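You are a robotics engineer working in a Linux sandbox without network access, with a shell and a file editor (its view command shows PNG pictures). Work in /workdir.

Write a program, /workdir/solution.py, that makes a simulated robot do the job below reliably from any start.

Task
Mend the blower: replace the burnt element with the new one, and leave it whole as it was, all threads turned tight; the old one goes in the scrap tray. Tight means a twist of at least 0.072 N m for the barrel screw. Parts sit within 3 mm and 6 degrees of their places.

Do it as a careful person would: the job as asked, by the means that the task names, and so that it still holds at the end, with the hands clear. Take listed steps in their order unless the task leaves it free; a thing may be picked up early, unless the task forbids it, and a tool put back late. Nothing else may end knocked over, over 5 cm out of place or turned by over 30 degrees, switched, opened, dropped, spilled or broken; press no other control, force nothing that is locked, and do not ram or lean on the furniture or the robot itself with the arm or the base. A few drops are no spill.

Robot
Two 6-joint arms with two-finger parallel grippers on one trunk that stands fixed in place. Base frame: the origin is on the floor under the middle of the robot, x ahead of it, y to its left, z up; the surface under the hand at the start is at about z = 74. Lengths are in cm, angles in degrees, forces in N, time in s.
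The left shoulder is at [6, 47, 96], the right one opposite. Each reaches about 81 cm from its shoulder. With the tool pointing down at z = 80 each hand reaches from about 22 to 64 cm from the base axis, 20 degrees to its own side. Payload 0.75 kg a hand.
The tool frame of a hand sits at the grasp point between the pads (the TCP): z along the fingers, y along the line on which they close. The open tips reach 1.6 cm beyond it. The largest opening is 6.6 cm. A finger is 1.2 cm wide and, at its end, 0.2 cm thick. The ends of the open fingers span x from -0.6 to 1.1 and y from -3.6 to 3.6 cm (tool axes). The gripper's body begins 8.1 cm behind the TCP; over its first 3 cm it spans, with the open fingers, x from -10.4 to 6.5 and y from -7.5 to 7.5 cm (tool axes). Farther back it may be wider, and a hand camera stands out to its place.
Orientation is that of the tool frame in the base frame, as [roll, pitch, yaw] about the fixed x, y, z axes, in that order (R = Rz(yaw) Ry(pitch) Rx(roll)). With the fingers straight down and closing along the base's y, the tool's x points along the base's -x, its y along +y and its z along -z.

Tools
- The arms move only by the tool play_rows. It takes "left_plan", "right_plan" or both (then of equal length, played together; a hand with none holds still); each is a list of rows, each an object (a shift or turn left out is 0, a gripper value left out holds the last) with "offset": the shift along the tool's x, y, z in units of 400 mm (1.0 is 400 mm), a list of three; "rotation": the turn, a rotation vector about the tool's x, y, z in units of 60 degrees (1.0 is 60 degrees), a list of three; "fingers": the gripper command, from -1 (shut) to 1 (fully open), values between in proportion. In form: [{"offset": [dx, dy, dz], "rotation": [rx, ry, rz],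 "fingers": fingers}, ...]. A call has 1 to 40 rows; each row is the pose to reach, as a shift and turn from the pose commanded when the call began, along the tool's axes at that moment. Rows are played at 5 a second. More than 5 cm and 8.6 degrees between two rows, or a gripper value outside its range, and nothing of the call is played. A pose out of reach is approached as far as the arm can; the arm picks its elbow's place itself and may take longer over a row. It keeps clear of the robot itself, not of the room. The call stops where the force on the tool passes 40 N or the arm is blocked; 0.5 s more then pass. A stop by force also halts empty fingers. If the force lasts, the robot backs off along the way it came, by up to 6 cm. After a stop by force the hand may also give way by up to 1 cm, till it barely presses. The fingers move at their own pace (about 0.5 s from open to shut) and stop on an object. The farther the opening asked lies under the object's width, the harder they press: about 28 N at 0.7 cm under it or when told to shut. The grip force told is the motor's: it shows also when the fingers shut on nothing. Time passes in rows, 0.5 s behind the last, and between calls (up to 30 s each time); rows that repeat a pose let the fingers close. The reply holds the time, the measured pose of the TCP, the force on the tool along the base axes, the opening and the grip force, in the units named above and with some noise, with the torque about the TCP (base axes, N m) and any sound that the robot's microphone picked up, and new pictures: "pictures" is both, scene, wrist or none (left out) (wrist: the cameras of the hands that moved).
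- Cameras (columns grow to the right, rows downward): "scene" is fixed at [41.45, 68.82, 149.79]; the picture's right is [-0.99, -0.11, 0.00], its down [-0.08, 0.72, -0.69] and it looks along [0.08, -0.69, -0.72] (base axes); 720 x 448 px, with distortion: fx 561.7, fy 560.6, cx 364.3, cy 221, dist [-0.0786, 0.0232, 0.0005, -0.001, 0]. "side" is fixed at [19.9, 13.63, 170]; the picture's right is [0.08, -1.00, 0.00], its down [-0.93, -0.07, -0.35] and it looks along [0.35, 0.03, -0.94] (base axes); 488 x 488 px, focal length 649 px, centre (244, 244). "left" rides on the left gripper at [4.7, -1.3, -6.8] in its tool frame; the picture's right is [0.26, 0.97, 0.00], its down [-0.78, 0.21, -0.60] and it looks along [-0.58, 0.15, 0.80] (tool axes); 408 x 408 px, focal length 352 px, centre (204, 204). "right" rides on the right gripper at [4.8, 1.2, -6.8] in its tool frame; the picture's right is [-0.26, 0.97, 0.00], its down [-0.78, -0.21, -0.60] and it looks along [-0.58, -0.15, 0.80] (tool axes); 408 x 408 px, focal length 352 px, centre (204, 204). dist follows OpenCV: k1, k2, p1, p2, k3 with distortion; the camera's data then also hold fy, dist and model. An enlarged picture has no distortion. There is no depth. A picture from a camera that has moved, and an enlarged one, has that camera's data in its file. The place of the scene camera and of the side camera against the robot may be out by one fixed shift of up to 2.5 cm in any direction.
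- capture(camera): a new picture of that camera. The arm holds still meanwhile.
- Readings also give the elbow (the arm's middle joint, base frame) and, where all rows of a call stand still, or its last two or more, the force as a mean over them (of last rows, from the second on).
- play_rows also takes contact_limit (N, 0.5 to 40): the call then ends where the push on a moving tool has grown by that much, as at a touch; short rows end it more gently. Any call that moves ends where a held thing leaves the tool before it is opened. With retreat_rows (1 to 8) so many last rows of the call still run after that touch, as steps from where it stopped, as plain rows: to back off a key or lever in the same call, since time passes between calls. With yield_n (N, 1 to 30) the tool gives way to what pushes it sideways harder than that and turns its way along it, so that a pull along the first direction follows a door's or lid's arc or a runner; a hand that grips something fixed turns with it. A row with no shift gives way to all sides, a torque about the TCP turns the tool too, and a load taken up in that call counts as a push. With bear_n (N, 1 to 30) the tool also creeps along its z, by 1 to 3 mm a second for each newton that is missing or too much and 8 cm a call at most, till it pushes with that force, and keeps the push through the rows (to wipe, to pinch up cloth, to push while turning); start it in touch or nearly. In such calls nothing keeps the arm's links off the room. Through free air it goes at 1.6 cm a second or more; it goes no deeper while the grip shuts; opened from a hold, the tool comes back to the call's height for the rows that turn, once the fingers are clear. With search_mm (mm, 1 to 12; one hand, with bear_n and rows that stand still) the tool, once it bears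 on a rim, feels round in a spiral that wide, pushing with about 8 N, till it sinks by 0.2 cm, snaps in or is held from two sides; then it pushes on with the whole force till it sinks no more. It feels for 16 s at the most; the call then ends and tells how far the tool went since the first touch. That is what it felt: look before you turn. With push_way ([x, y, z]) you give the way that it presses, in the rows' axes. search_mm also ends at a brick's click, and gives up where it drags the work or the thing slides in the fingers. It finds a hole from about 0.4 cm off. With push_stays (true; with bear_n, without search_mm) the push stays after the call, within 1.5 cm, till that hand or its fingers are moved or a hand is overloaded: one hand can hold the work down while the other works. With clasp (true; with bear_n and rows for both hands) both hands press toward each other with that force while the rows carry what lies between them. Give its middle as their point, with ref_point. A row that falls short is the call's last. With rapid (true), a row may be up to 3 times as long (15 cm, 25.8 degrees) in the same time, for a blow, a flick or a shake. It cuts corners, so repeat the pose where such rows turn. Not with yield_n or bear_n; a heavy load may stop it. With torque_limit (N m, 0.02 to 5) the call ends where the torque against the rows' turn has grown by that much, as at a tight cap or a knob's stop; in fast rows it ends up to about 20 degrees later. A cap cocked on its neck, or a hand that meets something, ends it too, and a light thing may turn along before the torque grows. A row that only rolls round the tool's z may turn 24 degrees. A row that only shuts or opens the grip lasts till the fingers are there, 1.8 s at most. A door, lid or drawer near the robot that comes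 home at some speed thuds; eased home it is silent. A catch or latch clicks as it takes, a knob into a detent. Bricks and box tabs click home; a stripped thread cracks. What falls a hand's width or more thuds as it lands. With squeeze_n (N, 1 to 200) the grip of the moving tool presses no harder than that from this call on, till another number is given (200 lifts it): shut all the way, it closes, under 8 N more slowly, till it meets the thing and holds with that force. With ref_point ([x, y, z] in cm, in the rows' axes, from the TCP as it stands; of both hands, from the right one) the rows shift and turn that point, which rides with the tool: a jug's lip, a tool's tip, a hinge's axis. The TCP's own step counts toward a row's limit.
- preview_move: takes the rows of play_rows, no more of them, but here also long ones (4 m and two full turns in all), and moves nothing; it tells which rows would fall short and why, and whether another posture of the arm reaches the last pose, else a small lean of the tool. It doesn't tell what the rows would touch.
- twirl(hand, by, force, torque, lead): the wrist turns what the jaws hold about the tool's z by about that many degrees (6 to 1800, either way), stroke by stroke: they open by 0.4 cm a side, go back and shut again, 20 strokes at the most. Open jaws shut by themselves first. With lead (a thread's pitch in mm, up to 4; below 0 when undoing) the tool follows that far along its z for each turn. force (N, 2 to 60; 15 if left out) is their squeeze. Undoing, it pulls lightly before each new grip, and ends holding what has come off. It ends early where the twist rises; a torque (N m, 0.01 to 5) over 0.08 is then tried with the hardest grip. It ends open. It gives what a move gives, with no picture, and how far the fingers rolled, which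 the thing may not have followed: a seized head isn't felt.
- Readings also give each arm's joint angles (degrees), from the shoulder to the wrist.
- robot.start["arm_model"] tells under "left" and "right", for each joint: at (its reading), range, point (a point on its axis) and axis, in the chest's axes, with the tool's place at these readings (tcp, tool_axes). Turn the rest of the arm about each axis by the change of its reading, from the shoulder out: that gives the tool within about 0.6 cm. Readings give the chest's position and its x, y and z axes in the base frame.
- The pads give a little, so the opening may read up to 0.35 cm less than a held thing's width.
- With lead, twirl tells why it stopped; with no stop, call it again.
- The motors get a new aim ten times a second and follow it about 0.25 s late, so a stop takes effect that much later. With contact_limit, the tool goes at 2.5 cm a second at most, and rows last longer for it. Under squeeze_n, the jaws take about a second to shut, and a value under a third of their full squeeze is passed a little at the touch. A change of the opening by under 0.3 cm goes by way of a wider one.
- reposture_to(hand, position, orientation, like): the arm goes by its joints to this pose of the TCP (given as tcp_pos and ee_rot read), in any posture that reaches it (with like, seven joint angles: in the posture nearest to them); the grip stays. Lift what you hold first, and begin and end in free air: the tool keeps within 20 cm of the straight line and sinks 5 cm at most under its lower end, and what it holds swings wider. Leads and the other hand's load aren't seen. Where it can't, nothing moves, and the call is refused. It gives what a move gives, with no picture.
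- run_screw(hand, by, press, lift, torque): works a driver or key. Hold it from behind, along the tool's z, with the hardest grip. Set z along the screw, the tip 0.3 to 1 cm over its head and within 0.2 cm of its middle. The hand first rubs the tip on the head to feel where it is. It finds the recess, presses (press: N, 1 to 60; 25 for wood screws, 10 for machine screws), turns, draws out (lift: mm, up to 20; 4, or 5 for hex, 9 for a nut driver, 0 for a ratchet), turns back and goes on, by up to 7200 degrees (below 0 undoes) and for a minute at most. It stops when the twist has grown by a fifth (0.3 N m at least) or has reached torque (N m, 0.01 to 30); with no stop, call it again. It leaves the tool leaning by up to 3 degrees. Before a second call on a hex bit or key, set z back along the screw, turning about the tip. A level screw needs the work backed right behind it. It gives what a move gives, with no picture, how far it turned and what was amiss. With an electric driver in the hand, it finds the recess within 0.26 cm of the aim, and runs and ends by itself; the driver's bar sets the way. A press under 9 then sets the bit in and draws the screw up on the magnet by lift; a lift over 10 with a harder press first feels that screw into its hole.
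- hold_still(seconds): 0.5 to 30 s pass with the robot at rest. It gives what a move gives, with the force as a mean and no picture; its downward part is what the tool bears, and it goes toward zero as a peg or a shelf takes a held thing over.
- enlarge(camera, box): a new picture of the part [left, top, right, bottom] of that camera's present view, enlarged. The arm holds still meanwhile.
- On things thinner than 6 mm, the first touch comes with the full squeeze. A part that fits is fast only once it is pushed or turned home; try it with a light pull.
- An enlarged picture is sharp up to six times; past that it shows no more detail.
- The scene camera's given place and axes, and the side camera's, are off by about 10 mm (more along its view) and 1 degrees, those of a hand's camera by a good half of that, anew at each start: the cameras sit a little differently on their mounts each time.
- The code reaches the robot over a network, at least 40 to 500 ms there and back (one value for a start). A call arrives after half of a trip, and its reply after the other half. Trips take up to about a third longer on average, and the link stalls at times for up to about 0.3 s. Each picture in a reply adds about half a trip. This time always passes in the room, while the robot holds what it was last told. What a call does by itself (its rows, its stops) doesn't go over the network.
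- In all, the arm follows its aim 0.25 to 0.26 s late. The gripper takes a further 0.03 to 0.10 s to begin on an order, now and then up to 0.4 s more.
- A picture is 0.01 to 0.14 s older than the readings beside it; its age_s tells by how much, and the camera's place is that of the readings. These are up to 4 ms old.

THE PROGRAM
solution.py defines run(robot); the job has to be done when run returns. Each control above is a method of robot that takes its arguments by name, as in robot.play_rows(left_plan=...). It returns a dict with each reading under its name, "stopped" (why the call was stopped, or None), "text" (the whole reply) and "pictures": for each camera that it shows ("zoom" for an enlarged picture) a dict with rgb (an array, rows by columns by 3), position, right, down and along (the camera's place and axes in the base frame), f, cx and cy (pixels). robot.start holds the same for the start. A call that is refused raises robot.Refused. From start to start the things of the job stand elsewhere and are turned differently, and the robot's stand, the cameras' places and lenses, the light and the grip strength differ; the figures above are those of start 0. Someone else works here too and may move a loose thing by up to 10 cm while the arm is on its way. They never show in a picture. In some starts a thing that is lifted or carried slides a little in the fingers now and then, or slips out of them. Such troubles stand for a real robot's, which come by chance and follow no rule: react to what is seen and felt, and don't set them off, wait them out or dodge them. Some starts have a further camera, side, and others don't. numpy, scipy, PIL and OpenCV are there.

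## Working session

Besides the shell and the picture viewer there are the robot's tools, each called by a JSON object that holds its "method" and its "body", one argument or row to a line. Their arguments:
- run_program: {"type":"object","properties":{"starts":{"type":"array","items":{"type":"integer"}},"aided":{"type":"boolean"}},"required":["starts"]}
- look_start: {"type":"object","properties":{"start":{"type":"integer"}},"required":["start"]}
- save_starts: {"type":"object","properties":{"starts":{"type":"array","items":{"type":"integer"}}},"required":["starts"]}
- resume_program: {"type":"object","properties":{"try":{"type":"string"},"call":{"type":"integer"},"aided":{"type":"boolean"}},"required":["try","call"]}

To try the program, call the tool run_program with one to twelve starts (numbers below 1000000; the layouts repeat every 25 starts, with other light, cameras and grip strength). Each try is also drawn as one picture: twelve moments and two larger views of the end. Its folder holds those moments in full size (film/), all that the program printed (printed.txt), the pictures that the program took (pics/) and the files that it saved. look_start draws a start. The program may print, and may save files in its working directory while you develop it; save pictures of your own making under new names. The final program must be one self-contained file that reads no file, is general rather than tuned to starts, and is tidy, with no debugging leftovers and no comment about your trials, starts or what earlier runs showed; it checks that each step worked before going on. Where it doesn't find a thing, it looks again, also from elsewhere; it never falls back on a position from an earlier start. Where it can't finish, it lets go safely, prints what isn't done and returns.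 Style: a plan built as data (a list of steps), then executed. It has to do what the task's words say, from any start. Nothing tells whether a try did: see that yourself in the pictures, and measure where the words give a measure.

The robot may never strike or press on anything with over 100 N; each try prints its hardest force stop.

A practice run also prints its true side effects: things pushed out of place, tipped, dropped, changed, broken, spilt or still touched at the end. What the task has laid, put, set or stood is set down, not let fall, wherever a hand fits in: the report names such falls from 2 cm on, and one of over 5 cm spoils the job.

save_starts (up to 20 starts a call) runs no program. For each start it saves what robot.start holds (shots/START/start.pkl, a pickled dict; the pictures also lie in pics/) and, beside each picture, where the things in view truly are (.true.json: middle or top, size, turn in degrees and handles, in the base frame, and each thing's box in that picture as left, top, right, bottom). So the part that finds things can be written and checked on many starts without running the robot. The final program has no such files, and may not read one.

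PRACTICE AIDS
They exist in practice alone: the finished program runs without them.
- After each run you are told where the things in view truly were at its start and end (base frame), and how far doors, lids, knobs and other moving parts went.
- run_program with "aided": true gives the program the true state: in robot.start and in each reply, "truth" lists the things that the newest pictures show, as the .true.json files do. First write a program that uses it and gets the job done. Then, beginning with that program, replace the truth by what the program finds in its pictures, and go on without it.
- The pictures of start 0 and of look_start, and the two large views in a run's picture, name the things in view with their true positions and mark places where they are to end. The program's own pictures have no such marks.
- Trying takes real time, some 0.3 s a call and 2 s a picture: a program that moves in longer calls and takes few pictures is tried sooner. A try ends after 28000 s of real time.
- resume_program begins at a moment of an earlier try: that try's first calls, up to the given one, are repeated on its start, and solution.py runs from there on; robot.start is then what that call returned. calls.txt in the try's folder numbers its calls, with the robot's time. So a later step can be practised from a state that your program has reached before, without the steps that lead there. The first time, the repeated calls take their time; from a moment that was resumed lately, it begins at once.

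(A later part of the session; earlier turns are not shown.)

```bash
cd /workdir; cat dev/src/a_motion.py dev/src/b_arm.py
```

```text
"""Mends the hand blower: strips it, swaps the burnt element and builds it up again.

Lengths are in cm and angles in degrees. Poses are (position, rotation matrix) in the base frame.
"""
import collections
import functools
import itertools

import cv2
import numpy as np
from scipy.spatial import cKDTree
from scipy.spatial.transform import Rotation

UPRIGHT = X, Y, Z = np.eye(3)
ORIGIN = np.zeros(3)


class Trouble(Exception):
    """A step did not work. It may name steps that have to be done before it is tried again."""

    def __init__(self, what, first=()):
        super().__init__(what)
        self.first = first


# ---------------------------------------------------------------- geometry

def vec(*values):
    return np.array(values, float)


def norm(v):
    return float(np.linalg.norm(v))


def unit(v):
    v = np.asarray(v, float)
    return v / np.maximum(np.linalg.norm(v, axis=-1, keepdims=True), 1e-9)


def turn(rotvec):
    """The matrix of a rotation vector."""
    return cv2.Rodrigues(np.radians(np.asarray(rotvec, float)))[0]


def rotvec(R):
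    return Rotation.from_matrix(R).as_rotvec(degrees=True)


def orthonormal(R):
    u, _, v = np.linalg.svd(np.asarray(R, float))
    return u @ v


def frame(z, x):
    """Axes with this z, and an x as near to the given one as can be."""
    z = unit(z)
    x = unit(x - z * np.dot(x, z))
    return np.array([x, np.cross(z, x), z]).T


def swing(a, b):
    """The smallest rotation that takes direction a to direction b."""
    a, b = unit(a), unit(b)
    axis = np.cross(a, b)
    return turn(unit(axis) * np.degrees(np.arctan2(norm(axis), a @ b)))


def angle_between(a, b):
    return float(np.degrees(np.arccos(np.clip(unit(a) @ unit(b), -1, 1))))


def along(line, way):
    """That direction of a line which is nearer to the given way."""
    return line if line @ way >= 0 else -line


def heading(angle):
    return vec(np.cos(np.radians(angle)), np.sin(np.radians(angle)), 0)


def bearing(v):
    return float(np.degrees(np.arctan2(v[1], v[0])))


def wrap(angle, period=360):
    return (angle + period / 2) % period - period / 2


def downward(camera_side):
    """Fingers straight down, with the hand camera toward this bearing."""
    return frame(-Z, heading(camera_side))


# ---------------------------------------------------------------- arms

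# What is learnt of an arm: its joints' zero offsets, their flex under weight,
# the place of the camera on the hand, and a local shift and turn of the hand.
OFFSETS, FLEX, MOUNT, LOCAL = (slice(k, k + 6) for k in (0, 6, 12, 18))
ARM_ERRORS = 24


class Link:
    """Passes calls on to the robot, and keeps the newest readings and what was heard."""

    def __init__(self, robot):
        self.robot = robot
        self.readings = robot.start
        self.sounds = []

    def call(self, name, **arguments):
        try:
            reply = getattr(self.robot, name)(**arguments)
        except self.robot.Refused as refusal:
            raise Trouble(f"a call was refused: {refusal}") from refusal
        if "left_tcp_pos" in reply:
            self.readings = reply
        self.sounds += [line for line in reply["text"].splitlines() if line.startswith("heard")]
        return reply

    def heard(self, sound):
        return any(sound in line for line in self.sounds)


class Chain:
    """Kinematics of the six joints of an arm."""

    JOINTS = [0, 1, 3, 4, 5, 6]

    def __init__(self, start, side):
        model = start["arm_model"][side]
        chest = np.array(start["chest position"], float).round(0)
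        self.home = np.array(model["at"])[self.JOINTS]
        self.limits = np.array(model["range"])[self.JOINTS]
        self.points = np.array(model["point"])[self.JOINTS] + chest
        self.axes = unit(np.array(model["axis"])[self.JOINTS])
        self.tcp = np.array(model["tcp"]) + chest
        self.tool_axes = orthonormal(np.array(model["tool_axes"]).T)
        self.shoulder, elbow, wrist = self.points[[1, 2, 4]]
        self.wrist = self.tool_axes.T @ (wrist - self.tcp)
        self.lengths = norm(elbow - self.shoulder), norm(wrist - elbow)
        self.zeros = np.zeros(6)
        self.zeros[:3] = self.home[:3] - vec(self.axes[0, 2] * bearing(wrist - self.shoulder),
                                             0, angle_between(elbow - self.shoulder, wrist - elbow))
        self.zeros[1] -= np.degrees(np.arctan2((elbow - self.shoulder) @ heading(bearing(wrist - self.shoulder)),
                                               (elbow - self.shoulder)[2]))

    def links(self, q):
        """The tool's pose, and a point on and the direction of each joint's axis."""
        R, t, points, axes = np.eye(3), np.zeros(3), [], []
        for point, axis, angle in zip(self.points, self.axes, q - self.home):
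            points.append(R @ point + t)
            axes.append(R @ axis)
            step = turn(axis * angle)
            t = t + R @ (point - step @ point)
            R = R @ step
        return R @ self.tcp + t, R @ self.tool_axes, np.array(points), np.array(axes)

    def forward(self, q):
        return self.links(q)[:2]

    def jacobian(self, q):
        p, _, points, axes = self.links(q)
        return np.vstack([np.radians(np.cross(axes, p - points).T), axes.T])

    def solve(self, p, R, near=None):
        """Joint angles for a pose, elbow up; None if it is out of reach.

        Of the two wrist postures it takes the one nearer to the given angles, else the unflipped.
        """
        wrist = p + R @ self.wrist - self.shoulder
        reach = norm(wrist)
        upper, fore = self.lengths
        if not 20 < reach < upper + fore - 0.02:
            return None
        bend = np.degrees(np.arccos((reach ** 2 - upper ** 2 - fore ** 2) / (2 * upper * fore)))
        lift = np.degrees(np.arctan2(wrist[2], np.hypot(*wrist[:2]))
                          + np.arcsin(fore * np.sin(np.radians(bend)) / reach))
        q = vec(self.axes[0, 2] * bearing(wrist), 90 - lift, bend, 0, 0, 0) + self.zeros
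        _, plain, _, axes = self.links(q)
        basis = frame(axes[3], np.cross(axes[4], axes[3]))
        M = basis.T @ R @ plain.T @ basis
        first, pitch = np.degrees([np.arctan2(M[1, 2], M[0, 2]), np.arccos(np.clip(M[2, 2], -1, 1))])
        last = np.degrees(np.arctan2(M[2, 1], -M[2, 0])) * np.sign(axes[5] @ axes[3])
        postures = [vec(first, pitch, last), vec(wrap(first + 180), -pitch, wrap(last + 180))]
        if near is None:
            q[3:] = min(postures, key=lambda w: abs(w[0]))
        else:
            postures = [near[3:] + wrap(w - near[3:]) for w in postures]
            q[3:] = min(postures, key=lambda w: norm(w - near[3:]))
        return self.polish(p, R, q)

    def polish(self, p, R, q, damping=1e-5):
        for _ in range(2):
            at, axes = self.forward(q)
            J = self.jacobian(q)
            q = q + np.linalg.solve(J.T @ J + damping * np.eye(6),
                                    J.T @ np.r_[p - at, rotvec(R @ axes.T)])
        return q

    def allows(self, q, margin=3):
        return q is not None and bool(np.all(q > self.limits[:, 0] + margin)
                                      and np.all(q < self.limits[:, 1] - margin))

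    def gravity(self, q):
        """The weight that each joint bears, as a lever arm of the hand's weight."""
        p, R, points, axes = self.links(q)
        masses = [(1, 1.2, (points[1] + points[2]) / 2), (2, 1.0, (points[2] + points[4]) / 2),
                  (5, 1.0, p + R @ vec(-1.5, 0, -12))]
        return np.array([sum(mass * axes[j] @ np.cross(at - points[j], -Z)
                             for last, mass, at in masses if j <= last) for j in range(6)])


class Arm:
    """One arm, moved in true poses: its readings are corrected by what its camera has seen.

    The joints trail their command by the sag under gravity and by a band of friction.
    The arm tracks that lead and adds it to what it commands.
    """

    SAG = vec(0, -0.013, -0.0104, -0.01, -0.012, 0)
    FRICTION = vec(0.15, 0.27, 0.2, 0.12, 0.15, 0.14)
    FRICTION_UNDER_LOAD = vec(0, 0.0056, 0.0025, 0, 0.003, 0)
    OPENING = 6.6

    def __init__(self, link, side):
        self.link, self.side = link, side
        self.chain = Chain(link.robot.start, side)
        self.play_state = np.zeros(6)
        self.errors = np.zeros(ARM_ERRORS)

    def read(self, name):
        return self.link.readings[f"{self.side}_{name}"]

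    @property
    def gap(self):
        return self.read("finger_gap")

    @property
    def q(self):
        """The joint angles as read, refined with the pose as read."""
        coarse = np.array(self.read("joint angles"))[Chain.JOINTS]
        p, R = self.chain.forward(coarse)
        axes = Rotation.from_euler("xyz", self.read("ee_rot"), degrees=True).as_matrix()
        weight = vec(5, 5, 5, 1, 1, 1)
        J = self.chain.jacobian(coarse) * weight[:, None]
        miss = np.r_[self.read("tcp_pos") - p, rotvec(axes @ R.T)] * weight
        return coarse + np.linalg.solve(J.T @ J + np.eye(6), J.T @ miss)

    def pose_at(self, q, errors=None):
        errors = self.errors if errors is None else errors
        p, R = self.chain.forward(q + errors[OFFSETS] + errors[FLEX] * self.chain.gravity(q))
        return p + errors[LOCAL][:3], turn(errors[LOCAL][3:]) @ R

    def pose(self):
        return self.pose_at(self.q)

    def point(self, in_tool):
        p, R = self.pose()
        return p + R @ in_tool

    def joints_for(self, p, R, near=None):
        """The readings at which the tool truly has this pose; None if it cannot."""
        errors = self.errors
        q = self.chain.solve(p - errors[LOCAL][:3], turn(-errors[LOCAL][3:]) @ R, near)
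        if q is None:
            return None
        q = q - errors[OFFSETS] - errors[FLEX] * self.chain.gravity(q)
        return q if self.chain.allows(q) and q[2] > 14 else None

    def reach(self, p, R, near=None):
        q = self.joints_for(p, R, near)
        if q is None:
            raise Trouble(f"the {self.side} arm cannot reach {np.round(p, 1)}")
        return q

    def leaned(self, p, R, about):
        """The axes nearest to R with which a point of the tool reaches p.

        The wrist has to stay within reach of the shoulder, and of the elbow at its lowest.
        """
        chain, offsets = self.chain, self.errors[OFFSETS]
        (upper, fore), outward = chain.lengths, p + R @ (chain.wrist - about) - chain.shoulder
        lowest = chain.limits[1, 1] - 4.2 + offsets[1] - chain.zeros[1]
        bounds = [(chain.shoulder, (upper + fore) * np.cos(np.radians(19 + offsets[2]) / 2) - 0.12)]
        if angle_between(outward, Z) > lowest:
            bounds.append((chain.shoulder + upper * turn(unit(np.cross(Z, outward)) * lowest) @ Z, fore))
        for centre, most in bounds:
            lever, back = R @ (chain.wrist - about), centre - p
            cosine = (back @ back + lever @ lever - most ** 2) / (2 * norm(back) * norm(lever))
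            spare = np.degrees(np.arccos(np.clip(cosine, -1, 1))) - angle_between(lever, back)
            R = turn(unit(np.cross(lever, back)) * max(-spare, 0)) @ R
        return R

    def lead(self, q):
        """The middle and the half width of the band in which the command may lie at rest."""
        weight = self.chain.gravity(q)
        return self.SAG * weight, self.FRICTION + self.FRICTION_UNDER_LOAD * np.abs(weight)

    def command(self, q, play_state):
        sag, band = self.lead(q)
        return q + sag + band * play_state

    def send(self, rows, **options):
        """Plays rows, and returns whether they ended on the torque; any other stop is a trouble."""
        stop = self.link.call("play_rows", **{f"{self.side}_plan": rows}, **options)["stopped"]
        if stop:
            sag, band = self.lead(self.q)
            self.play_state = np.clip(-sag / band, -1.2, 1.2)
            if "torque grew" not in stop:
                raise Trouble(f"the {self.side} arm {stop}")
        return bool(stop)

    def play(self, path, free=True):
        """Plays one call along these joint angles. Not free: the tool may lean on something."""
        start = self.q
        origin, axes = last = self.chain.forward(self.command(start, self.play_state))
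        state = np.zeros(6) if free else self.play_state
        anchor, rows = start, []
        for q in path:
            moves = np.abs(q - anchor) > 0.03
            way = np.sign(q - anchor)
            state = np.where(moves & (state * way < 1), way, state)
            anchor = np.where(moves, q, anchor)
            p, R = self.chain.forward(self.command(q, state))
            spin = rotvec(last[1].T @ R)
            parts = int(np.ceil(max(norm(p - last[0]) / 4.8, norm(spin) / 8.3, 1e-6)))
            for share in np.arange(1, parts + 1) / parts:
                rows.append({"offset": (axes.T @ (last[0] + (p - last[0]) * share - origin) / 40).tolist(),
                             "rotation": (rotvec(axes.T @ last[1] @ turn(spin * share)) / 60).tolist()})
            last = p, R
        self.send(rows)
        end = self.q
        self.play_state = state + (path[-1] - end) / self.lead(end)[1]
        if free:
            driven = (np.abs(end - start) > 0.08) | (np.ptp(path, axis=0) > 1)
            likely = np.where(driven, np.where(state, state, np.sign(end - start)), np.clip(self.play_state, -1, 1))
            self.play_state += (0.4 if len(path) == 1 else 0.7) * (likely - self.play_state)

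    def follow(self, path):
        """Plays a path of any length."""
        for part in np.array_split(np.array(path), int(np.ceil(len(path) / 22))):
            self.play(list(part))

    def through(self, poses, about):
        """The joint angles with which a point of the tool passes through these poses."""
        path = [self.q]
        for p, R in poses:
            R = self.leaned(p, R, about)
            path.append(self.reach(p - R @ about, R, path[-1]))
        return path[1:]

    def move(self, p, R, about=ORIGIN, step=3.0):
        """Takes a point of the tool straight to p."""
        at, axes = self.pose()
        at, spin = at + axes @ about, rotvec(R @ axes.T)
        count = int(np.ceil(max(norm(p - at) / step, norm(spin) / 6.5, 1e-6)))
        self.follow(self.through([(at + (p - at) * share, turn(spin * share) @ axes)
                                  for share in np.arange(1, count + 1) / count], about))

    def sweep(self, target):
        """Goes to these joint angles, all joints together."""
        q = self.q
        probes = [self.chain.forward(q + (target - q) * share) for share in np.linspace(0, 1, 13)]
        pace = max(max(norm(a[0] - b[0]) / 3.4, norm(rotvec(a[1].T @ b[1])) / 6.5)
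                   for a, b in zip(probes, probes[1:]))
        count = int(np.ceil(12 * pace + 1e-6))
        self.follow([q + (target - q) * k / count for k in range(1, count + 1)])

    def nudge(self, p, R, about=ORIGIN, free=True):
        """One small step that puts a point of the tool at p, with as few joints as it takes."""
        q = self.q
        at, axes = self.pose_at(q)
        R, lever = self.leaned(p, R, about), axes @ about
        J = self.chain.jacobian(q)
        J[:3] += np.radians(np.cross(J[3:].T, lever).T)
        weight = vec(1, 1, 0.5, 0.06, 0.06, 0.06)
        miss = np.r_[p - at - lever, rotvec(R @ axes.T)] * weight
        J = J * weight[:, None]
        used = np.ones(6, bool)
        while True:
            step = np.zeros(6)
            step[used] = np.linalg.solve(J[:, used].T @ J[:, used] + 4e-4 * np.eye(used.sum()), J[:, used].T @ miss)
            slight = np.where(used, np.abs(step) * np.maximum(np.linalg.norm(J, axis=0), 0.2), np.inf)
            if slight.min() > 0.045 or used.sum() == 1:
                break
            used[slight.argmin()] = False
        self.play([q + step], free)

    def push(self, by):
        """Sends the tool this much beyond where it is, whatever holds it; returns how far it went."""
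        p, R = self.pose()
        self.nudge(p + by, R, free=False)
        return (self.pose()[0] - p) @ unit(by)

    def settle(self, p, R, about=ORIGIN, within=0.08, tries=8):
        """Brings a point of the tool to p, within this distance sideways."""
        R = self.leaned(p, R, about)
        for _ in range(tries):
            at, axes = self.pose()
            miss = p - at - axes @ about
            if norm(miss[:2]) < within and abs(miss[2]) < 0.12 + within and norm(rotvec(R @ axes.T)) < 1.2:
                break
            self.nudge(p, R, about)

    def go(self, p, R, about=ORIGIN, within=0.15, step=3.0):
        self.move(p, R, about, step)
        self.settle(p, R, about, within)

    def roll(self, by, step=22, **options):
        """Turns the last joint alone; positive is clockwise, seen from behind the hand."""
        count = int(np.ceil(abs(by) / step + 1e-6))
        return self.send([{"rotation": [0, 0, by * k / count / 60]} for k in range(1, count + 1)], **options)

    def set_fingers(self, opening, rows=2, **options):
        self.send([{"fingers": 2 * min(opening / self.OPENING, 1) - 1}] * rows, **options)
```

```bash
cd /workdir; cat dev/src/c_shapes.py dev/src/d_models.py dev/src/e_vision.py
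```

```text
# ---------------------------------------------------------------- shapes

# What sets a surface off from its surroundings: a mix of red, green and blue that is higher on it.
# A ragged outline is pale, and serves to find a thing but not to measure its place.
ANY, PALE, RAGGED, DARK, WARM, COOL, GREEN, NOT_GREEN, NONE = range(9)
TONES = np.array([[0.58] * 3] * 3 + [[-0.58] * 3, [1, 0, -1], [-1, 0, 1], [-1, 1, 0], [1, -1, 0]], np.float32)


def circle(corners=48):
    angles = np.linspace(0, 2 * np.pi, corners, endpoint=False)
    return np.c_[np.cos(angles), np.sin(angles)]


def oblong(length, width, corner=0.01):
    """The outline of a rectangle with rounded corners."""
    angles = np.radians([[quarter + part for part in (0, 30, 60, 90)] for quarter in (0, 90, 180, 270)])
    centres = vec([1, 1], [-1, 1], [-1, -1], [1, -1]) * (vec(length, width) / 2 - corner)
    return (centres[:, None] + corner * np.dstack([np.cos(angles), np.sin(angles)])).reshape(-1, 2)


def skin(rings, tone, marks=(), solid=True):
    """The faces and edges of a surface through a stack of rings, listed from its foot to its top.

    The tone is that of its outline. Marks name the rings that also show where they are not on the
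    outline, each with the tone of what follows it. A solid surface hides what lies behind it.
    """
    rings, marks = np.asarray(rings, float), dict(marks)
    count, corners = rings.shape[:2]
    beside = np.roll(rings, -1, axis=1)
    quads = np.stack([rings[:-1], beside[:-1], beside[1:], rings[1:]], axis=2).reshape(-1, 4, 3)
    face = np.arange(len(quads)).reshape(count - 1, corners)
    below, above = np.vstack([face[:1], face]), np.vstack([face, face[-1:]])
    onward = np.gradient((rings + beside) / 2, axis=0)
    return {"quads": quads, "solid": np.full(len(quads), solid), "dark": np.full(len(quads), tone == DARK),
            "ends": np.vstack([np.stack([rings, beside], 2).reshape(-1, 2, 3), quads[:, [0, 3]]]),
            "faces": np.vstack([np.c_[below.ravel(), above.ravel()],
                                np.c_[np.roll(face, 1, axis=1).ravel(), face.ravel()]]),
            "onward": np.vstack([onward.reshape(-1, 3), np.zeros((len(quads), 3))]),
            "mark": np.r_[np.repeat([marks.get(k, NONE) for k in range(count)], corners),
                          np.full(len(quads), NONE)],
            "tone": np.full(count * corners + len(quads), tone)}


def loft(outline, profile, tone, at=(0, 0), solid=True):
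    """A surface made of one outline at several sizes: the profile lists (scale, z) or (scale, z, mark)."""
    rings = [np.c_[outline * level[0] + at, np.full(len(outline), level[1])] for level in profile]
    return skin(rings, tone, {k: level[2] for k, level in enumerate(profile) if len(level) > 2}, solid)


def lathe(profile, tone, at=(0, 0), solid=True):
    return loft(circle(48 if max(level[0] for level in profile) > 0.6 else 16), profile, tone, at, solid)


def spot(radius, at, z):
    """A dark hole in a level face."""
    return lathe([(radius, z, DARK), (0, z)], NONE, at, solid=False)


def placed(part, R, at):
    return {**part, "quads": part["quads"] @ R.T + at, "ends": part["ends"] @ R.T + at, "onward": part["onward"] @ R.T}


class Model:
    """The surfaces of one rigid thing."""

    def __init__(self, *skins):
        first = np.cumsum([0] + [len(part["quads"]) for part in skins])
        self.faces = np.vstack([part["faces"] + shift for part, shift in zip(skins, first)])
        self.quads, self.solid, self.dark, self.ends, self.onward, self.mark, self.tone = (
            np.concatenate([part[key] for part in skins])
            for key in ("quads", "solid", "dark", "ends", "onward", "mark", "tone"))
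        self.normals = unit(np.cross(self.quads[:, 2] - self.quads[:, 0], self.quads[:, 3] - self.quads[:, 1]))
        self.top = self.quads[..., 2].max()
        self.middle = Z * self.top / 2

    def cloud(self):
        """Points all over the surface; closer together on small faces and near the origin."""
        points = []
        for a, b, c, d in self.quads[self.solid]:
            spacing = np.clip(0.1 * min(map(norm, (a, b, c, d, c - a))), 0.3, 1)
            u = np.linspace(0, 1, int(max(norm(b - a), norm(c - d)) / spacing) + 2)[:, None, None]
            v = np.linspace(0, 1, int(max(norm(d - a), norm(c - b)) / spacing) + 2)[:, None]
            points.append(((a + u * (b - a)) * (1 - v) + (d + u * (c - d)) * v).reshape(-1, 3))
        points = np.vstack(points)
        return points[np.unique(np.round(points / 0.3), axis=0, return_index=True)[1]]

    def facing(self, eye):
        return np.sum(self.normals * (eye - self.quads[:, 0]), axis=1) > 0

    def edges(self, eye):
        """The edges that show from this point: their ends, the way out across them and their tone."""
        front = self.facing(eye)[self.faces]
        outline = front[:, 0] != front[:, 1]
        tone = np.where(outline, self.tone, np.where(front[:, 0], self.mark, NONE))
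        outward = np.where(outline[:, None], self.normals[self.faces].sum(axis=1), -self.onward)
        shown = (tone != NONE) & (np.linalg.norm(self.ends[:, 1] - self.ends[:, 0], axis=1) > 1e-3)
        return self.ends[shown], outward[shown], tone[shown]


def hidden(points, quads, margin=0.12):
    """Which points, seen from the origin, lie behind one of these faces (which face the origin)."""
    if not len(quads) or not len(points):
        return np.zeros(len(points), bool)
    rays = unit(points).astype(np.float32)
    sides = np.cross(quads, np.roll(quads, -1, axis=1)).astype(np.float32)
    inside = np.ones((len(rays), len(quads)), bool)
    for k in range(4):
        inside &= rays @ sides[:, k].T <= 0
    ray, face = np.nonzero(inside)
    normals = np.cross(quads[face, 2] - quads[face, 0], quads[face, 3] - quads[face, 1])
    slope = np.minimum(np.sum(normals * rays[ray], axis=1), -1e-9)
    depth = np.sum(normals * quads[face, 0], axis=1) / slope
    behind = (depth > 0) & (depth < np.linalg.norm(points[ray], axis=1) - margin)
    return np.bincount(ray[behind], minlength=len(points)) > 0


# ---------------------------------------------------------------- the kit

# The kit's own frame has x along the blower's handle. Each part of the stack has its origin at
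# the middle of its foot, the blower at the middle of the plate on which the stack stands.
PLATE_HEIGHT = 9.5
SCREW_HOLES = vec(0, 3.1, 0), vec(0, -3.1, 0)
BAR_TOP = vec(-11.55, 17.05, 0.6)
BLOCKS = (6.53, -16.05), (-1.5, -16.05)
TRAY_FLOOR = 0.4
TABLE_HEIGHT = 74.9
MAT_EDGE = 15.45
FINGERTIP = 1.6
BEYOND_MAT = np.array([(21 + 0.6 * z, y, z) for y in range(-44, 45, 2) for z in range(0, 22, 2)], float)


def board_model():
    parts = [loft(oblong(33.9, 83.8), [(1, 0, GREEN), (0, 0)], NONE, (-1.5, 0), solid=False),
             loft(oblong(1.77, 6.8, 0.4), [(0, 0), (1, 0), (1, 0.6), (0, 0.6)], WARM, BAR_TOP[:2])]
    parts += [spot(0.225, BAR_TOP[:2] + (0, y), 0.6) for y in (-2.2, 2.2)]
    for x, y in BLOCKS:
        parts.append(loft(oblong(3.2, 3.2, 0.4), [(0, 0), (1, 0), (1, 0.97), (0, 0.97)], WARM, (x, y)))
        parts += [spot(0.18, (x + hole, y), 0.97) for hole in (-0.6, 0.6)]
    return Model(*parts)


def blower_model():
    handle = loft(oblong(4.07, 3.39, 1.07), [(1, 4.2), (1, 12.88), (0.87, 13.64), (0.62, 13.97), (0, 13.97)], WARM)
    parts = [loft(oblong(12.95, 13.95, 0.34), [(0, -9.5), (1, -9.5), (1, -8.48), (0, -8.48)], NOT_GREEN),
             lathe([(4.5, -8.48), (4.5, -6.85), (3.84, -6.85)], NONE),
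             lathe([(3.84, -6.85, WARM), (4.1, -5.52), (4.1, -1.19, COOL)], WARM),
             lathe([(4.1, -1.19), (4.1, 0), (0, 0)], ANY),
             placed(handle, turn([0, 90, 0]), vec(0, 0, -4.15)),
             loft(oblong(1.98, 1.05, 0.15), [(0, -1.94), (1, -1.94), (1, -1.54), (0, -1.54)], NOT_GREEN, (6.33, 0))]
    for side in (-1, 1):
        parts += [spot(0.255, (0, 3.1 * side), 0), spot(0.17, (0.6 * side, 0), 0)]
        parts += [lathe([(0, 0), (0.245, 0), (0.245, 0.18), (0.12, 0.33), (0, 0.33)], DARK, (1.4 * side, y))
                  for y in (-2.6, 2.6)]
    return Model(*parts)


def pins():
    return [lathe([(0, -0.9), (0.07, -0.87), (0.11, -0.78), (0.11, 0)], WARM, (x, 0)) for x in (-0.6, 0.6)]


def element_body(tone, coil_tone, coil_radius, collars=(0.83, 4.59), step_tone=NONE):
    low, high = collars
    return [lathe([(0, 0), (1.1, 0), (1.155, 0.06), (1.155, low, step_tone), (coil_radius, low + 0.01)], tone),
            lathe([(coil_radius, low), (coil_radius, high)], coil_tone),
            lathe([(coil_radius, high - 0.01), (1.145, high), (1.145, 5.04), (0.99, 5.2), (0, 5.2)], tone)]


def sleeve_model():
    """The sleeve with the diffuser that sits on it."""
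    return Model(lathe([(0, 0), (1.38, 0), (1.38, 5.77, COOL)], WARM),
                 lathe([(1.4, 5.77), (1.4, 6.64), (1.27, 6.8), (0, 6.8)], ANY), spot(0.14, (0, 0), 6.8))


def barrel_model():
    half = np.vstack([[1.96 * heading(angle)[:2] for angle in range(-56, 57, 8)],
                      [(1.09, 3.16), (0.61, 3.635), (-0.61, 3.635), (-1.09, 3.16)]])
    flange = np.vstack([half, -half])
    return Model(lathe([(1.65, 0.35), (1.65, 7.3)], NONE), lathe([(1.44, 7.5), (1.44, 0)], NONE),
                 lathe([(1.65, 7.3), (1.65, 7.42), (1.57, 7.5), (1.44, 7.5, DARK)], ANY),
                 loft(flange, [(1, 0), (1, 0.38)], NONE), loft(flange, [(1, 0.38, PALE), (0.45, 0.38)], NONE),
                 *[lathe([(0.45, 0.39), (0.45, 0.8), (0, 0.8)], NONE, hole[:2]) for hole in SCREW_HOLES])


def guard_model():
    return Model(lathe([(3.75, 0), (4.1, 0), (4.1, 1.17), (2.2, 2.7), (2.155, 5.63), (1.985, 5.8), (1.69, 5.8),
                        (1.73, 2.65), (3.75, 1), (3.75, 0)], DARK))


def nozzle_model():
    return Model(lathe([(0, 0), (1.4, 0), (1.4, 0.58), (1.647, 0.58), (1.647, 1.97), (0.74, 3.4), (0.75, 4.39),
                        (0.637, 4.4, DARK), (0, 4.4)], ANY))


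def driver_model():
    """It stands on its tip. The shaft mirrors what is round it, so its outline is not used."""
    outline = np.sign(circle(32)) * np.abs(circle(32)) ** 0.77 * (0.953, 1)
    fins = [loft(circle(4) * size, [(0, 0), (0.3, 0.03), (0.82, 0.22), (1, 0.45), (1, 1.56)], DARK)
            for size in ((0.3, 0.065), (0.065, 0.3))]
    return Model(*fins, lathe([(0, 1.56), (0.295, 1.56), (0.295, 10.29)], NONE),
                 loft(outline, [(0, 10.29), (0.94, 10.29), (1.19, 10.5), (1.295, 10.8), (1.29, 11.3), (1.195, 12.1),
                                (1.235, 12.69, COOL)], WARM),
                 loft(outline, [(1.235, 12.69), (1.38, 13.5), (1.56, 14.7), (1.585, 16.2), (1.6, 18.77, WARM)], ANY),
                 loft(outline, [(1.6, 18.77), (1.595, 19.7), (1.275, 20.1), (0.95, 20.32), (0.7, 20.4), (0, 20.4)], WARM))


def tray_model():
    """Its walls alone."""
    outer, inner = oblong(12, 9, 0.72), oblong(11.5, 8.5, 0.5)
    rings = [np.c_[outline, np.full(len(outline), z)]
             for outline, z in ((0.94 * outer, 0), (outer, 2.8), (inner, 2.8), (0.94 * inner, TRAY_FLOOR))]
    return Model(skin(rings[:3], NOT_GREEN, {0: NOT_GREEN}), skin(rings[2:], NONE))


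def hand_model(gap):
    """The two fingers and the gripper's body, in the tool's frame."""
    knuckle = vec([2.6, 0.6, -8.1], [2.6, 4.4, -8.1], [-3.75, 4.4, -8.1], [-3.75, 0.6, -8.1])
    middle = vec([1.397, 0.394, -2], [1.397, 1.78, -2], [-1.589, 1.78, -2], [-1.589, 0.354, -2])
    tip = vec([0.686, 0, 1.6], [0.686, 0.163, 1.6], [-0.309, 0.163, 1.6], [-0.309, 0, 1.6])
    rail, bracket, camera = (6.4, 15, 0, -11.8, -8.1), (7.6, 5.6, -6.8, -15.5, -10), (3.8, 5.4, 4.8, -10, -5.6)
    parts = [loft(oblong(length, width), [(0, back), (1, back), (1, front), (0, front)], NONE, (x, 0))
             for length, width, x, back, front in (rail, bracket, camera)]
    parts.append(lathe([(0, -23), (4, -23), (4, -11.8)], NONE))
    for side in (1, -1):
        rings = ((np.array([knuckle, middle, tip, [tip.mean(axis=0)] * 4]) + Y * gap / 2) * (1, side, 1))[:, ::side]
        parts += [skin(rings[:2], NONE), skin(rings[1:], DARK)]
    return Model(*parts)


MODELS = {"board": board_model(), "blower": blower_model(),
          "burnt element": Model(*element_body(DARK, DARK, 1.08), *pins()),
          "new element": Model(*element_body(PALE, RAGGED, 1.04, step_tone=PALE), *pins()),
          "sleeve": sleeve_model(), "barrel": barrel_model(), "guard": guard_model(), "nozzle": nozzle_model(),
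          "driver": driver_model(), "tray": tray_model()}
PINS = Model(*pins())
# An element, as long as it is not known where its pins are.
SKETCHES = {"burnt element": Model(*element_body(DARK, DARK, 1.08, (0.65, 4.55))),
            "new element": Model(*element_body(PALE, RAGGED, 1.04, (0.65, 4.55)))}


# ---------------------------------------------------------------- pictures

# The faces that may hide something. A dark edge does not show before a hand, either.
Screen = collections.namedtuple("Screen", "things hands")
NO_SCREEN = Screen(np.zeros((0, 4, 3)), np.zeros((0, 4, 3)))


class View:
    """One picture, and the fitting of a model's edges to it. Poses are in the camera's frame."""

    def __init__(self, picture):
        self.rgb = picture["rgb"].astype(np.float32)
        self.f = picture["f"]
        self.centre = vec(picture["cx"], picture["cy"]) - 0.5
        self.size = vec(*self.rgb.shape[1::-1])
        self.random = np.random.default_rng(0)
        self.slope_maps = {}

    def project(self, points):
        return self.centre + self.f * points[..., :2] / np.maximum(points[..., 2:], 0.5)

    def ray(self, pixels):
        flat = (np.asarray(pixels, float) - self.centre) / self.f
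        return unit(np.concatenate([flat, np.ones(flat.shape[:-1] + (1,))], axis=-1))

    def within(self, pixels, border=0):
        return np.all((pixels > border) & (pixels < self.size - 1 - border), axis=-1)

    def colours(self, pixels):
        flat = pixels.reshape(len(pixels), -1, 2).astype(np.float32)
        found = cv2.remap(self.rgb, flat, None, cv2.INTER_LINEAR, borderMode=cv2.BORDER_REPLICATE)
        return found.reshape(pixels.shape[:-1] + (3,))

    def patch(self, p, R, half):
        """The brightness on a square round the origin of a frame's xy plane, as if seen from straight above."""
        x, y = np.meshgrid(*[np.arange(-half, half + 0.01, 0.04)] * 2)
        return self.colours(self.project(np.dstack([x, y, 0 * x]) @ R.T + p)).mean(axis=2)

    def trace(self, model, p, R, screen, border=3, most=500):
        """Points along the model's visible edges: in its own frame, with their normals and tones."""
        eye = -R.T @ p
        ends, outward, tone = model.edges(eye)
        seen = ends @ R.T + p
        span = np.linalg.norm(seen[:, 1] - seen[:, 0], axis=1)
        pieces = np.ceil(span / 0.5).astype(int)
        edge = np.repeat(np.arange(len(ends)), pieces)
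        rank = np.arange(len(edge)) - np.repeat(np.cumsum(pieces) - pieces, pieces)
        shares = (rank[:, None] + [0, 1]) / pieces[edge, None]
        parts = ends[edge, :1] + shares[..., None] * (ends[edge, 1:] - ends[edge, :1])
        seen = parts @ R.T + p
        pixels = self.project(seen)
        way = pixels[:, 1] - pixels[:, 0]
        length = np.linalg.norm(way, axis=1) * (seen[..., 2].min(axis=1) > 1.5)
        length *= self.within(pixels[:, 0], -20) | self.within(pixels[:, 1], -20)
        run = np.r_[0, np.cumsum(length)]
        stations = np.arange(1, run[-1], max(2.5, run[-1] / most))
        part = np.searchsorted(run, stations) - 1
        share = ((stations - run[part]) / length[part])[:, None]
        local = parts[part, 0] * (1 - share) + parts[part, 1] * share
        points = local @ R.T + p
        normals = unit(way[part, ::-1] * [1, -1])
        out = self.project(points + 0.01 * unit(outward[edge[part]]) @ R.T) - self.project(points)
        normals *= np.where(np.sum(normals * out, axis=1) < 0, -1, 1)[:, None]
        front = model.solid & model.facing(eye)
        own = model.quads[front] @ R.T + p
        keep = self.within(self.project(points), border) & ~hidden(points, own)
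        aside = np.c_[normals, np.zeros(len(points))] * points[:, 2:] * 3.5 / self.f
        for side in (-1, 1):
            keep[keep] = ~hidden((points + side * aside)[keep], np.concatenate(screen), 0.25)
        tones = tone[edge[part]]
        dim = keep & np.isin(tones, (ANY, DARK, NOT_GREEN))
        keep[dim] = ~hidden(50 * (points + aside / 2)[dim], np.concatenate([screen.hands, own[model.dark[front]]]))
        return local[keep], normals[keep], tones[keep]

    def shifts(self, points, pivot):
        """How the points' pixels move with a shift of the model and a turn about the pivot."""
        x, y, z = points.T
        lens = self.f / z[:, None, None] * np.stack([np.c_[z / z, 0 * z, -x / z], np.c_[0 * z, z / z, -y / z]], 1)
        return np.concatenate([lens, np.radians(np.cross((points - pivot)[:, None], lens))], axis=2)

    def slopes(self, blur):
        if blur not in self.slope_maps:
            soft = cv2.GaussianBlur(self.rgb, (0, 0), blur) @ TONES.T
            self.slope_maps[blur] = np.stack(np.gradient(soft, axis=(1, 0)), axis=-1) * blur / 7
        return self.slope_maps[blur]

    def agreement(self, pixels, normals, tones, blur):
        """How well each of many placings of the same edge points lies on edges of the picture."""
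        column, row = np.moveaxis(np.clip(pixels + 0.5, 0, self.size - 1).astype(int), -1, 0)
        slope = self.slopes(blur)[row, column, tones]
        across = -np.sum(slope * normals, axis=-1)
        askew = np.abs(slope[..., 0] * normals[..., 1] - slope[..., 1] * normals[..., 0])
        strength = np.maximum(np.where(tones == ANY, 0.7 * np.abs(across), across) - 0.6 * askew, 0)
        return np.mean(strength / (1 + strength) * self.within(pixels), axis=-1)

    def search(self, model, p, R, spread, screen):
        """The shift and turn, among those that the spread allows, at which the model agrees best."""
        local, normals, tones = self.trace(model, p, R, screen, border=-20, most=220)
        if len(local) < 15:
            return np.zeros(6)
        points = local @ R.T + p
        root = np.linalg.cholesky(spread)
        J = self.shifts(points, p) @ root
        _, reach, modes = np.linalg.svd(J.reshape(-1, 6) / np.sqrt(len(points)), full_matrices=False)
        if reach[0] < 1:
            return np.zeros(6)
        J = (J @ modes.T).reshape(-1, 6).astype(np.float32)
        pixels = self.project(points).astype(np.float32)
        count = int(np.clip(60 * np.prod(np.maximum(reach / 2.5, 1)), 400, 6000))
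        trials = 1.3 * self.random.standard_normal((count, 6))
        for blur in (3, 3, 2, 2, 1, 1) if reach[0] > 4 else (2, 1, 1):
            placed = pixels + (trials.astype(np.float32) @ J.T).reshape(len(trials), -1, 2)
            score = self.agreement(placed, normals, tones, blur) - 0.002 * np.sum(trials ** 2, axis=1)
            best = trials[np.argsort(-score)[:30]]
            steps = np.minimum(0.9 * blur / np.maximum(reach, 1e-6), 0.5)
            trials = np.vstack([best, np.repeat(best, 20, axis=0) + steps * self.random.standard_normal((600, 6))])
        return root @ modes.T @ best[0]

    def scan(self, model, places, R):
        """How well the model agrees with the picture at each of these places, turned as given."""
        seen = self.within(self.project(places), 8) & (places[:, 2] > 3)
        scores = np.zeros(len(places))
        if not seen.any():
            return scores
        cells = (self.project(places) // 110) @ (1, 100)
        for cell in np.unique(cells[seen]):
            group = seen & (cells == cell)
            local, normals, tones = self.trace(model, places[group].mean(axis=0), R, NO_SCREEN, -500, 110)
            if len(local) >= 15:
                pixels = self.project((places[group, None] + local @ R.T).astype(np.float32))
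                scores[group] = self.agreement(pixels, normals, tones, 3)
        return scores

    def likeness(self, model, p, R, screen):
        """How well a model that is mostly in view agrees with the picture."""
        local, normals, tones = self.trace(model, p, R, screen)
        if len(local) < 15 + 0.55 * len(self.trace(model, p, R, NO_SCREEN, -500)[0]):
            return 0
        return self.agreement(self.project(local @ R.T + p), normals, tones, 2)

    def nearest_edges(self, pixels, normals, tones, reach):
        """How far along its normal each point's edge lies, and how strong it is."""
        steps = np.arange(-reach - 2, reach + 2.01, 0.5)
        line = pixels[:, None] + steps[:, None] * normals[:, None]
        tangents = normals[:, None, ::-1] * [1, -1]
        profile = sum(self.colours(line + k * tangents) for k in (-1, 0, 1)) / 3
        kernel = vec(1, 2.6, 3, 1.9, 0, -1.9, -3, -2.6, -1) / 19.7
        fall = np.lib.stride_tricks.sliding_window_view(profile, 9, axis=1) @ kernel
        steps = steps[4:-4]
        strength = np.where((tones == ANY)[:, None], np.linalg.norm(fall, axis=2),
                            np.einsum("nkc,nc->nk", fall, TONES[tones]))
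        strength = np.where((tones == PALE)[:, None], np.maximum(strength, -0.5 * strength), strength)
        before, peak, after = strength[:, :-2], strength[:, 1:-1], strength[:, 2:]
        merit = np.sqrt(np.clip(peak, 0, 40)) * np.exp(-(steps[1:-1] / reach) ** 2)
        merit *= (peak >= before) & (peak > after)
        best = np.arange(len(pixels)), merit.argmax(axis=1)
        bend = np.minimum(before[best] - 2 * peak[best] + after[best], -1e-6)
        return steps[1:-1][best[1]] + 0.25 * (before[best] - after[best]) / bend, peak[best] * (merit[best] > 0)

    def fit(self, model, p, R, spread, screen):
        """Fits a model that is expected at this pose, give or take the spread (a covariance).

        Returns its shift and turn, their covariance, the share of its edges found, and their number.
        """
        change, prior = self.search(model, p, R, spread, screen), np.linalg.inv(spread)
        for reach, retrace in ((5, True), (4, False), (3, True), (2.5, False), (2, False)):
            at, axes = p + change[:3], turn(change[3:]) @ R
            if retrace:
                traced = self.trace(model, at, axes, screen)
                local, normals, tones = (part[traced[2] != RAGGED] for part in traced)
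                if len(local) < 15:
                    return np.zeros(6), spread, 0.0, 0
            points = local @ axes.T + at
            noise = np.hypot(0.45, 0.012 * self.f / points[:, 2])
            miss, strength = self.nearest_edges(self.project(points), normals, tones, reach + np.median(noise))
            J = np.einsum("ni,nij->nj", normals, self.shifts(points, at))
            miss, start = np.where(strength > 0, miss, 99), change
            for _ in range(4):
                left = (miss - J @ (change - start)) / noise
                trust = np.clip((strength - 1.5) / 6, 0, 1) / (1 + (left / (0.6 * reach)) ** 2) ** 2
                weight = trust / noise ** 2 * min(0.35, 60 / len(points))
                information = prior + (J.T * weight) @ J
                change = np.linalg.solve(information, (J.T * weight) @ (miss + J @ start))
        found = (np.abs(left) < 2) & (strength > 3)
        return change, np.linalg.inv(information), float(found.mean()), len(points)
```

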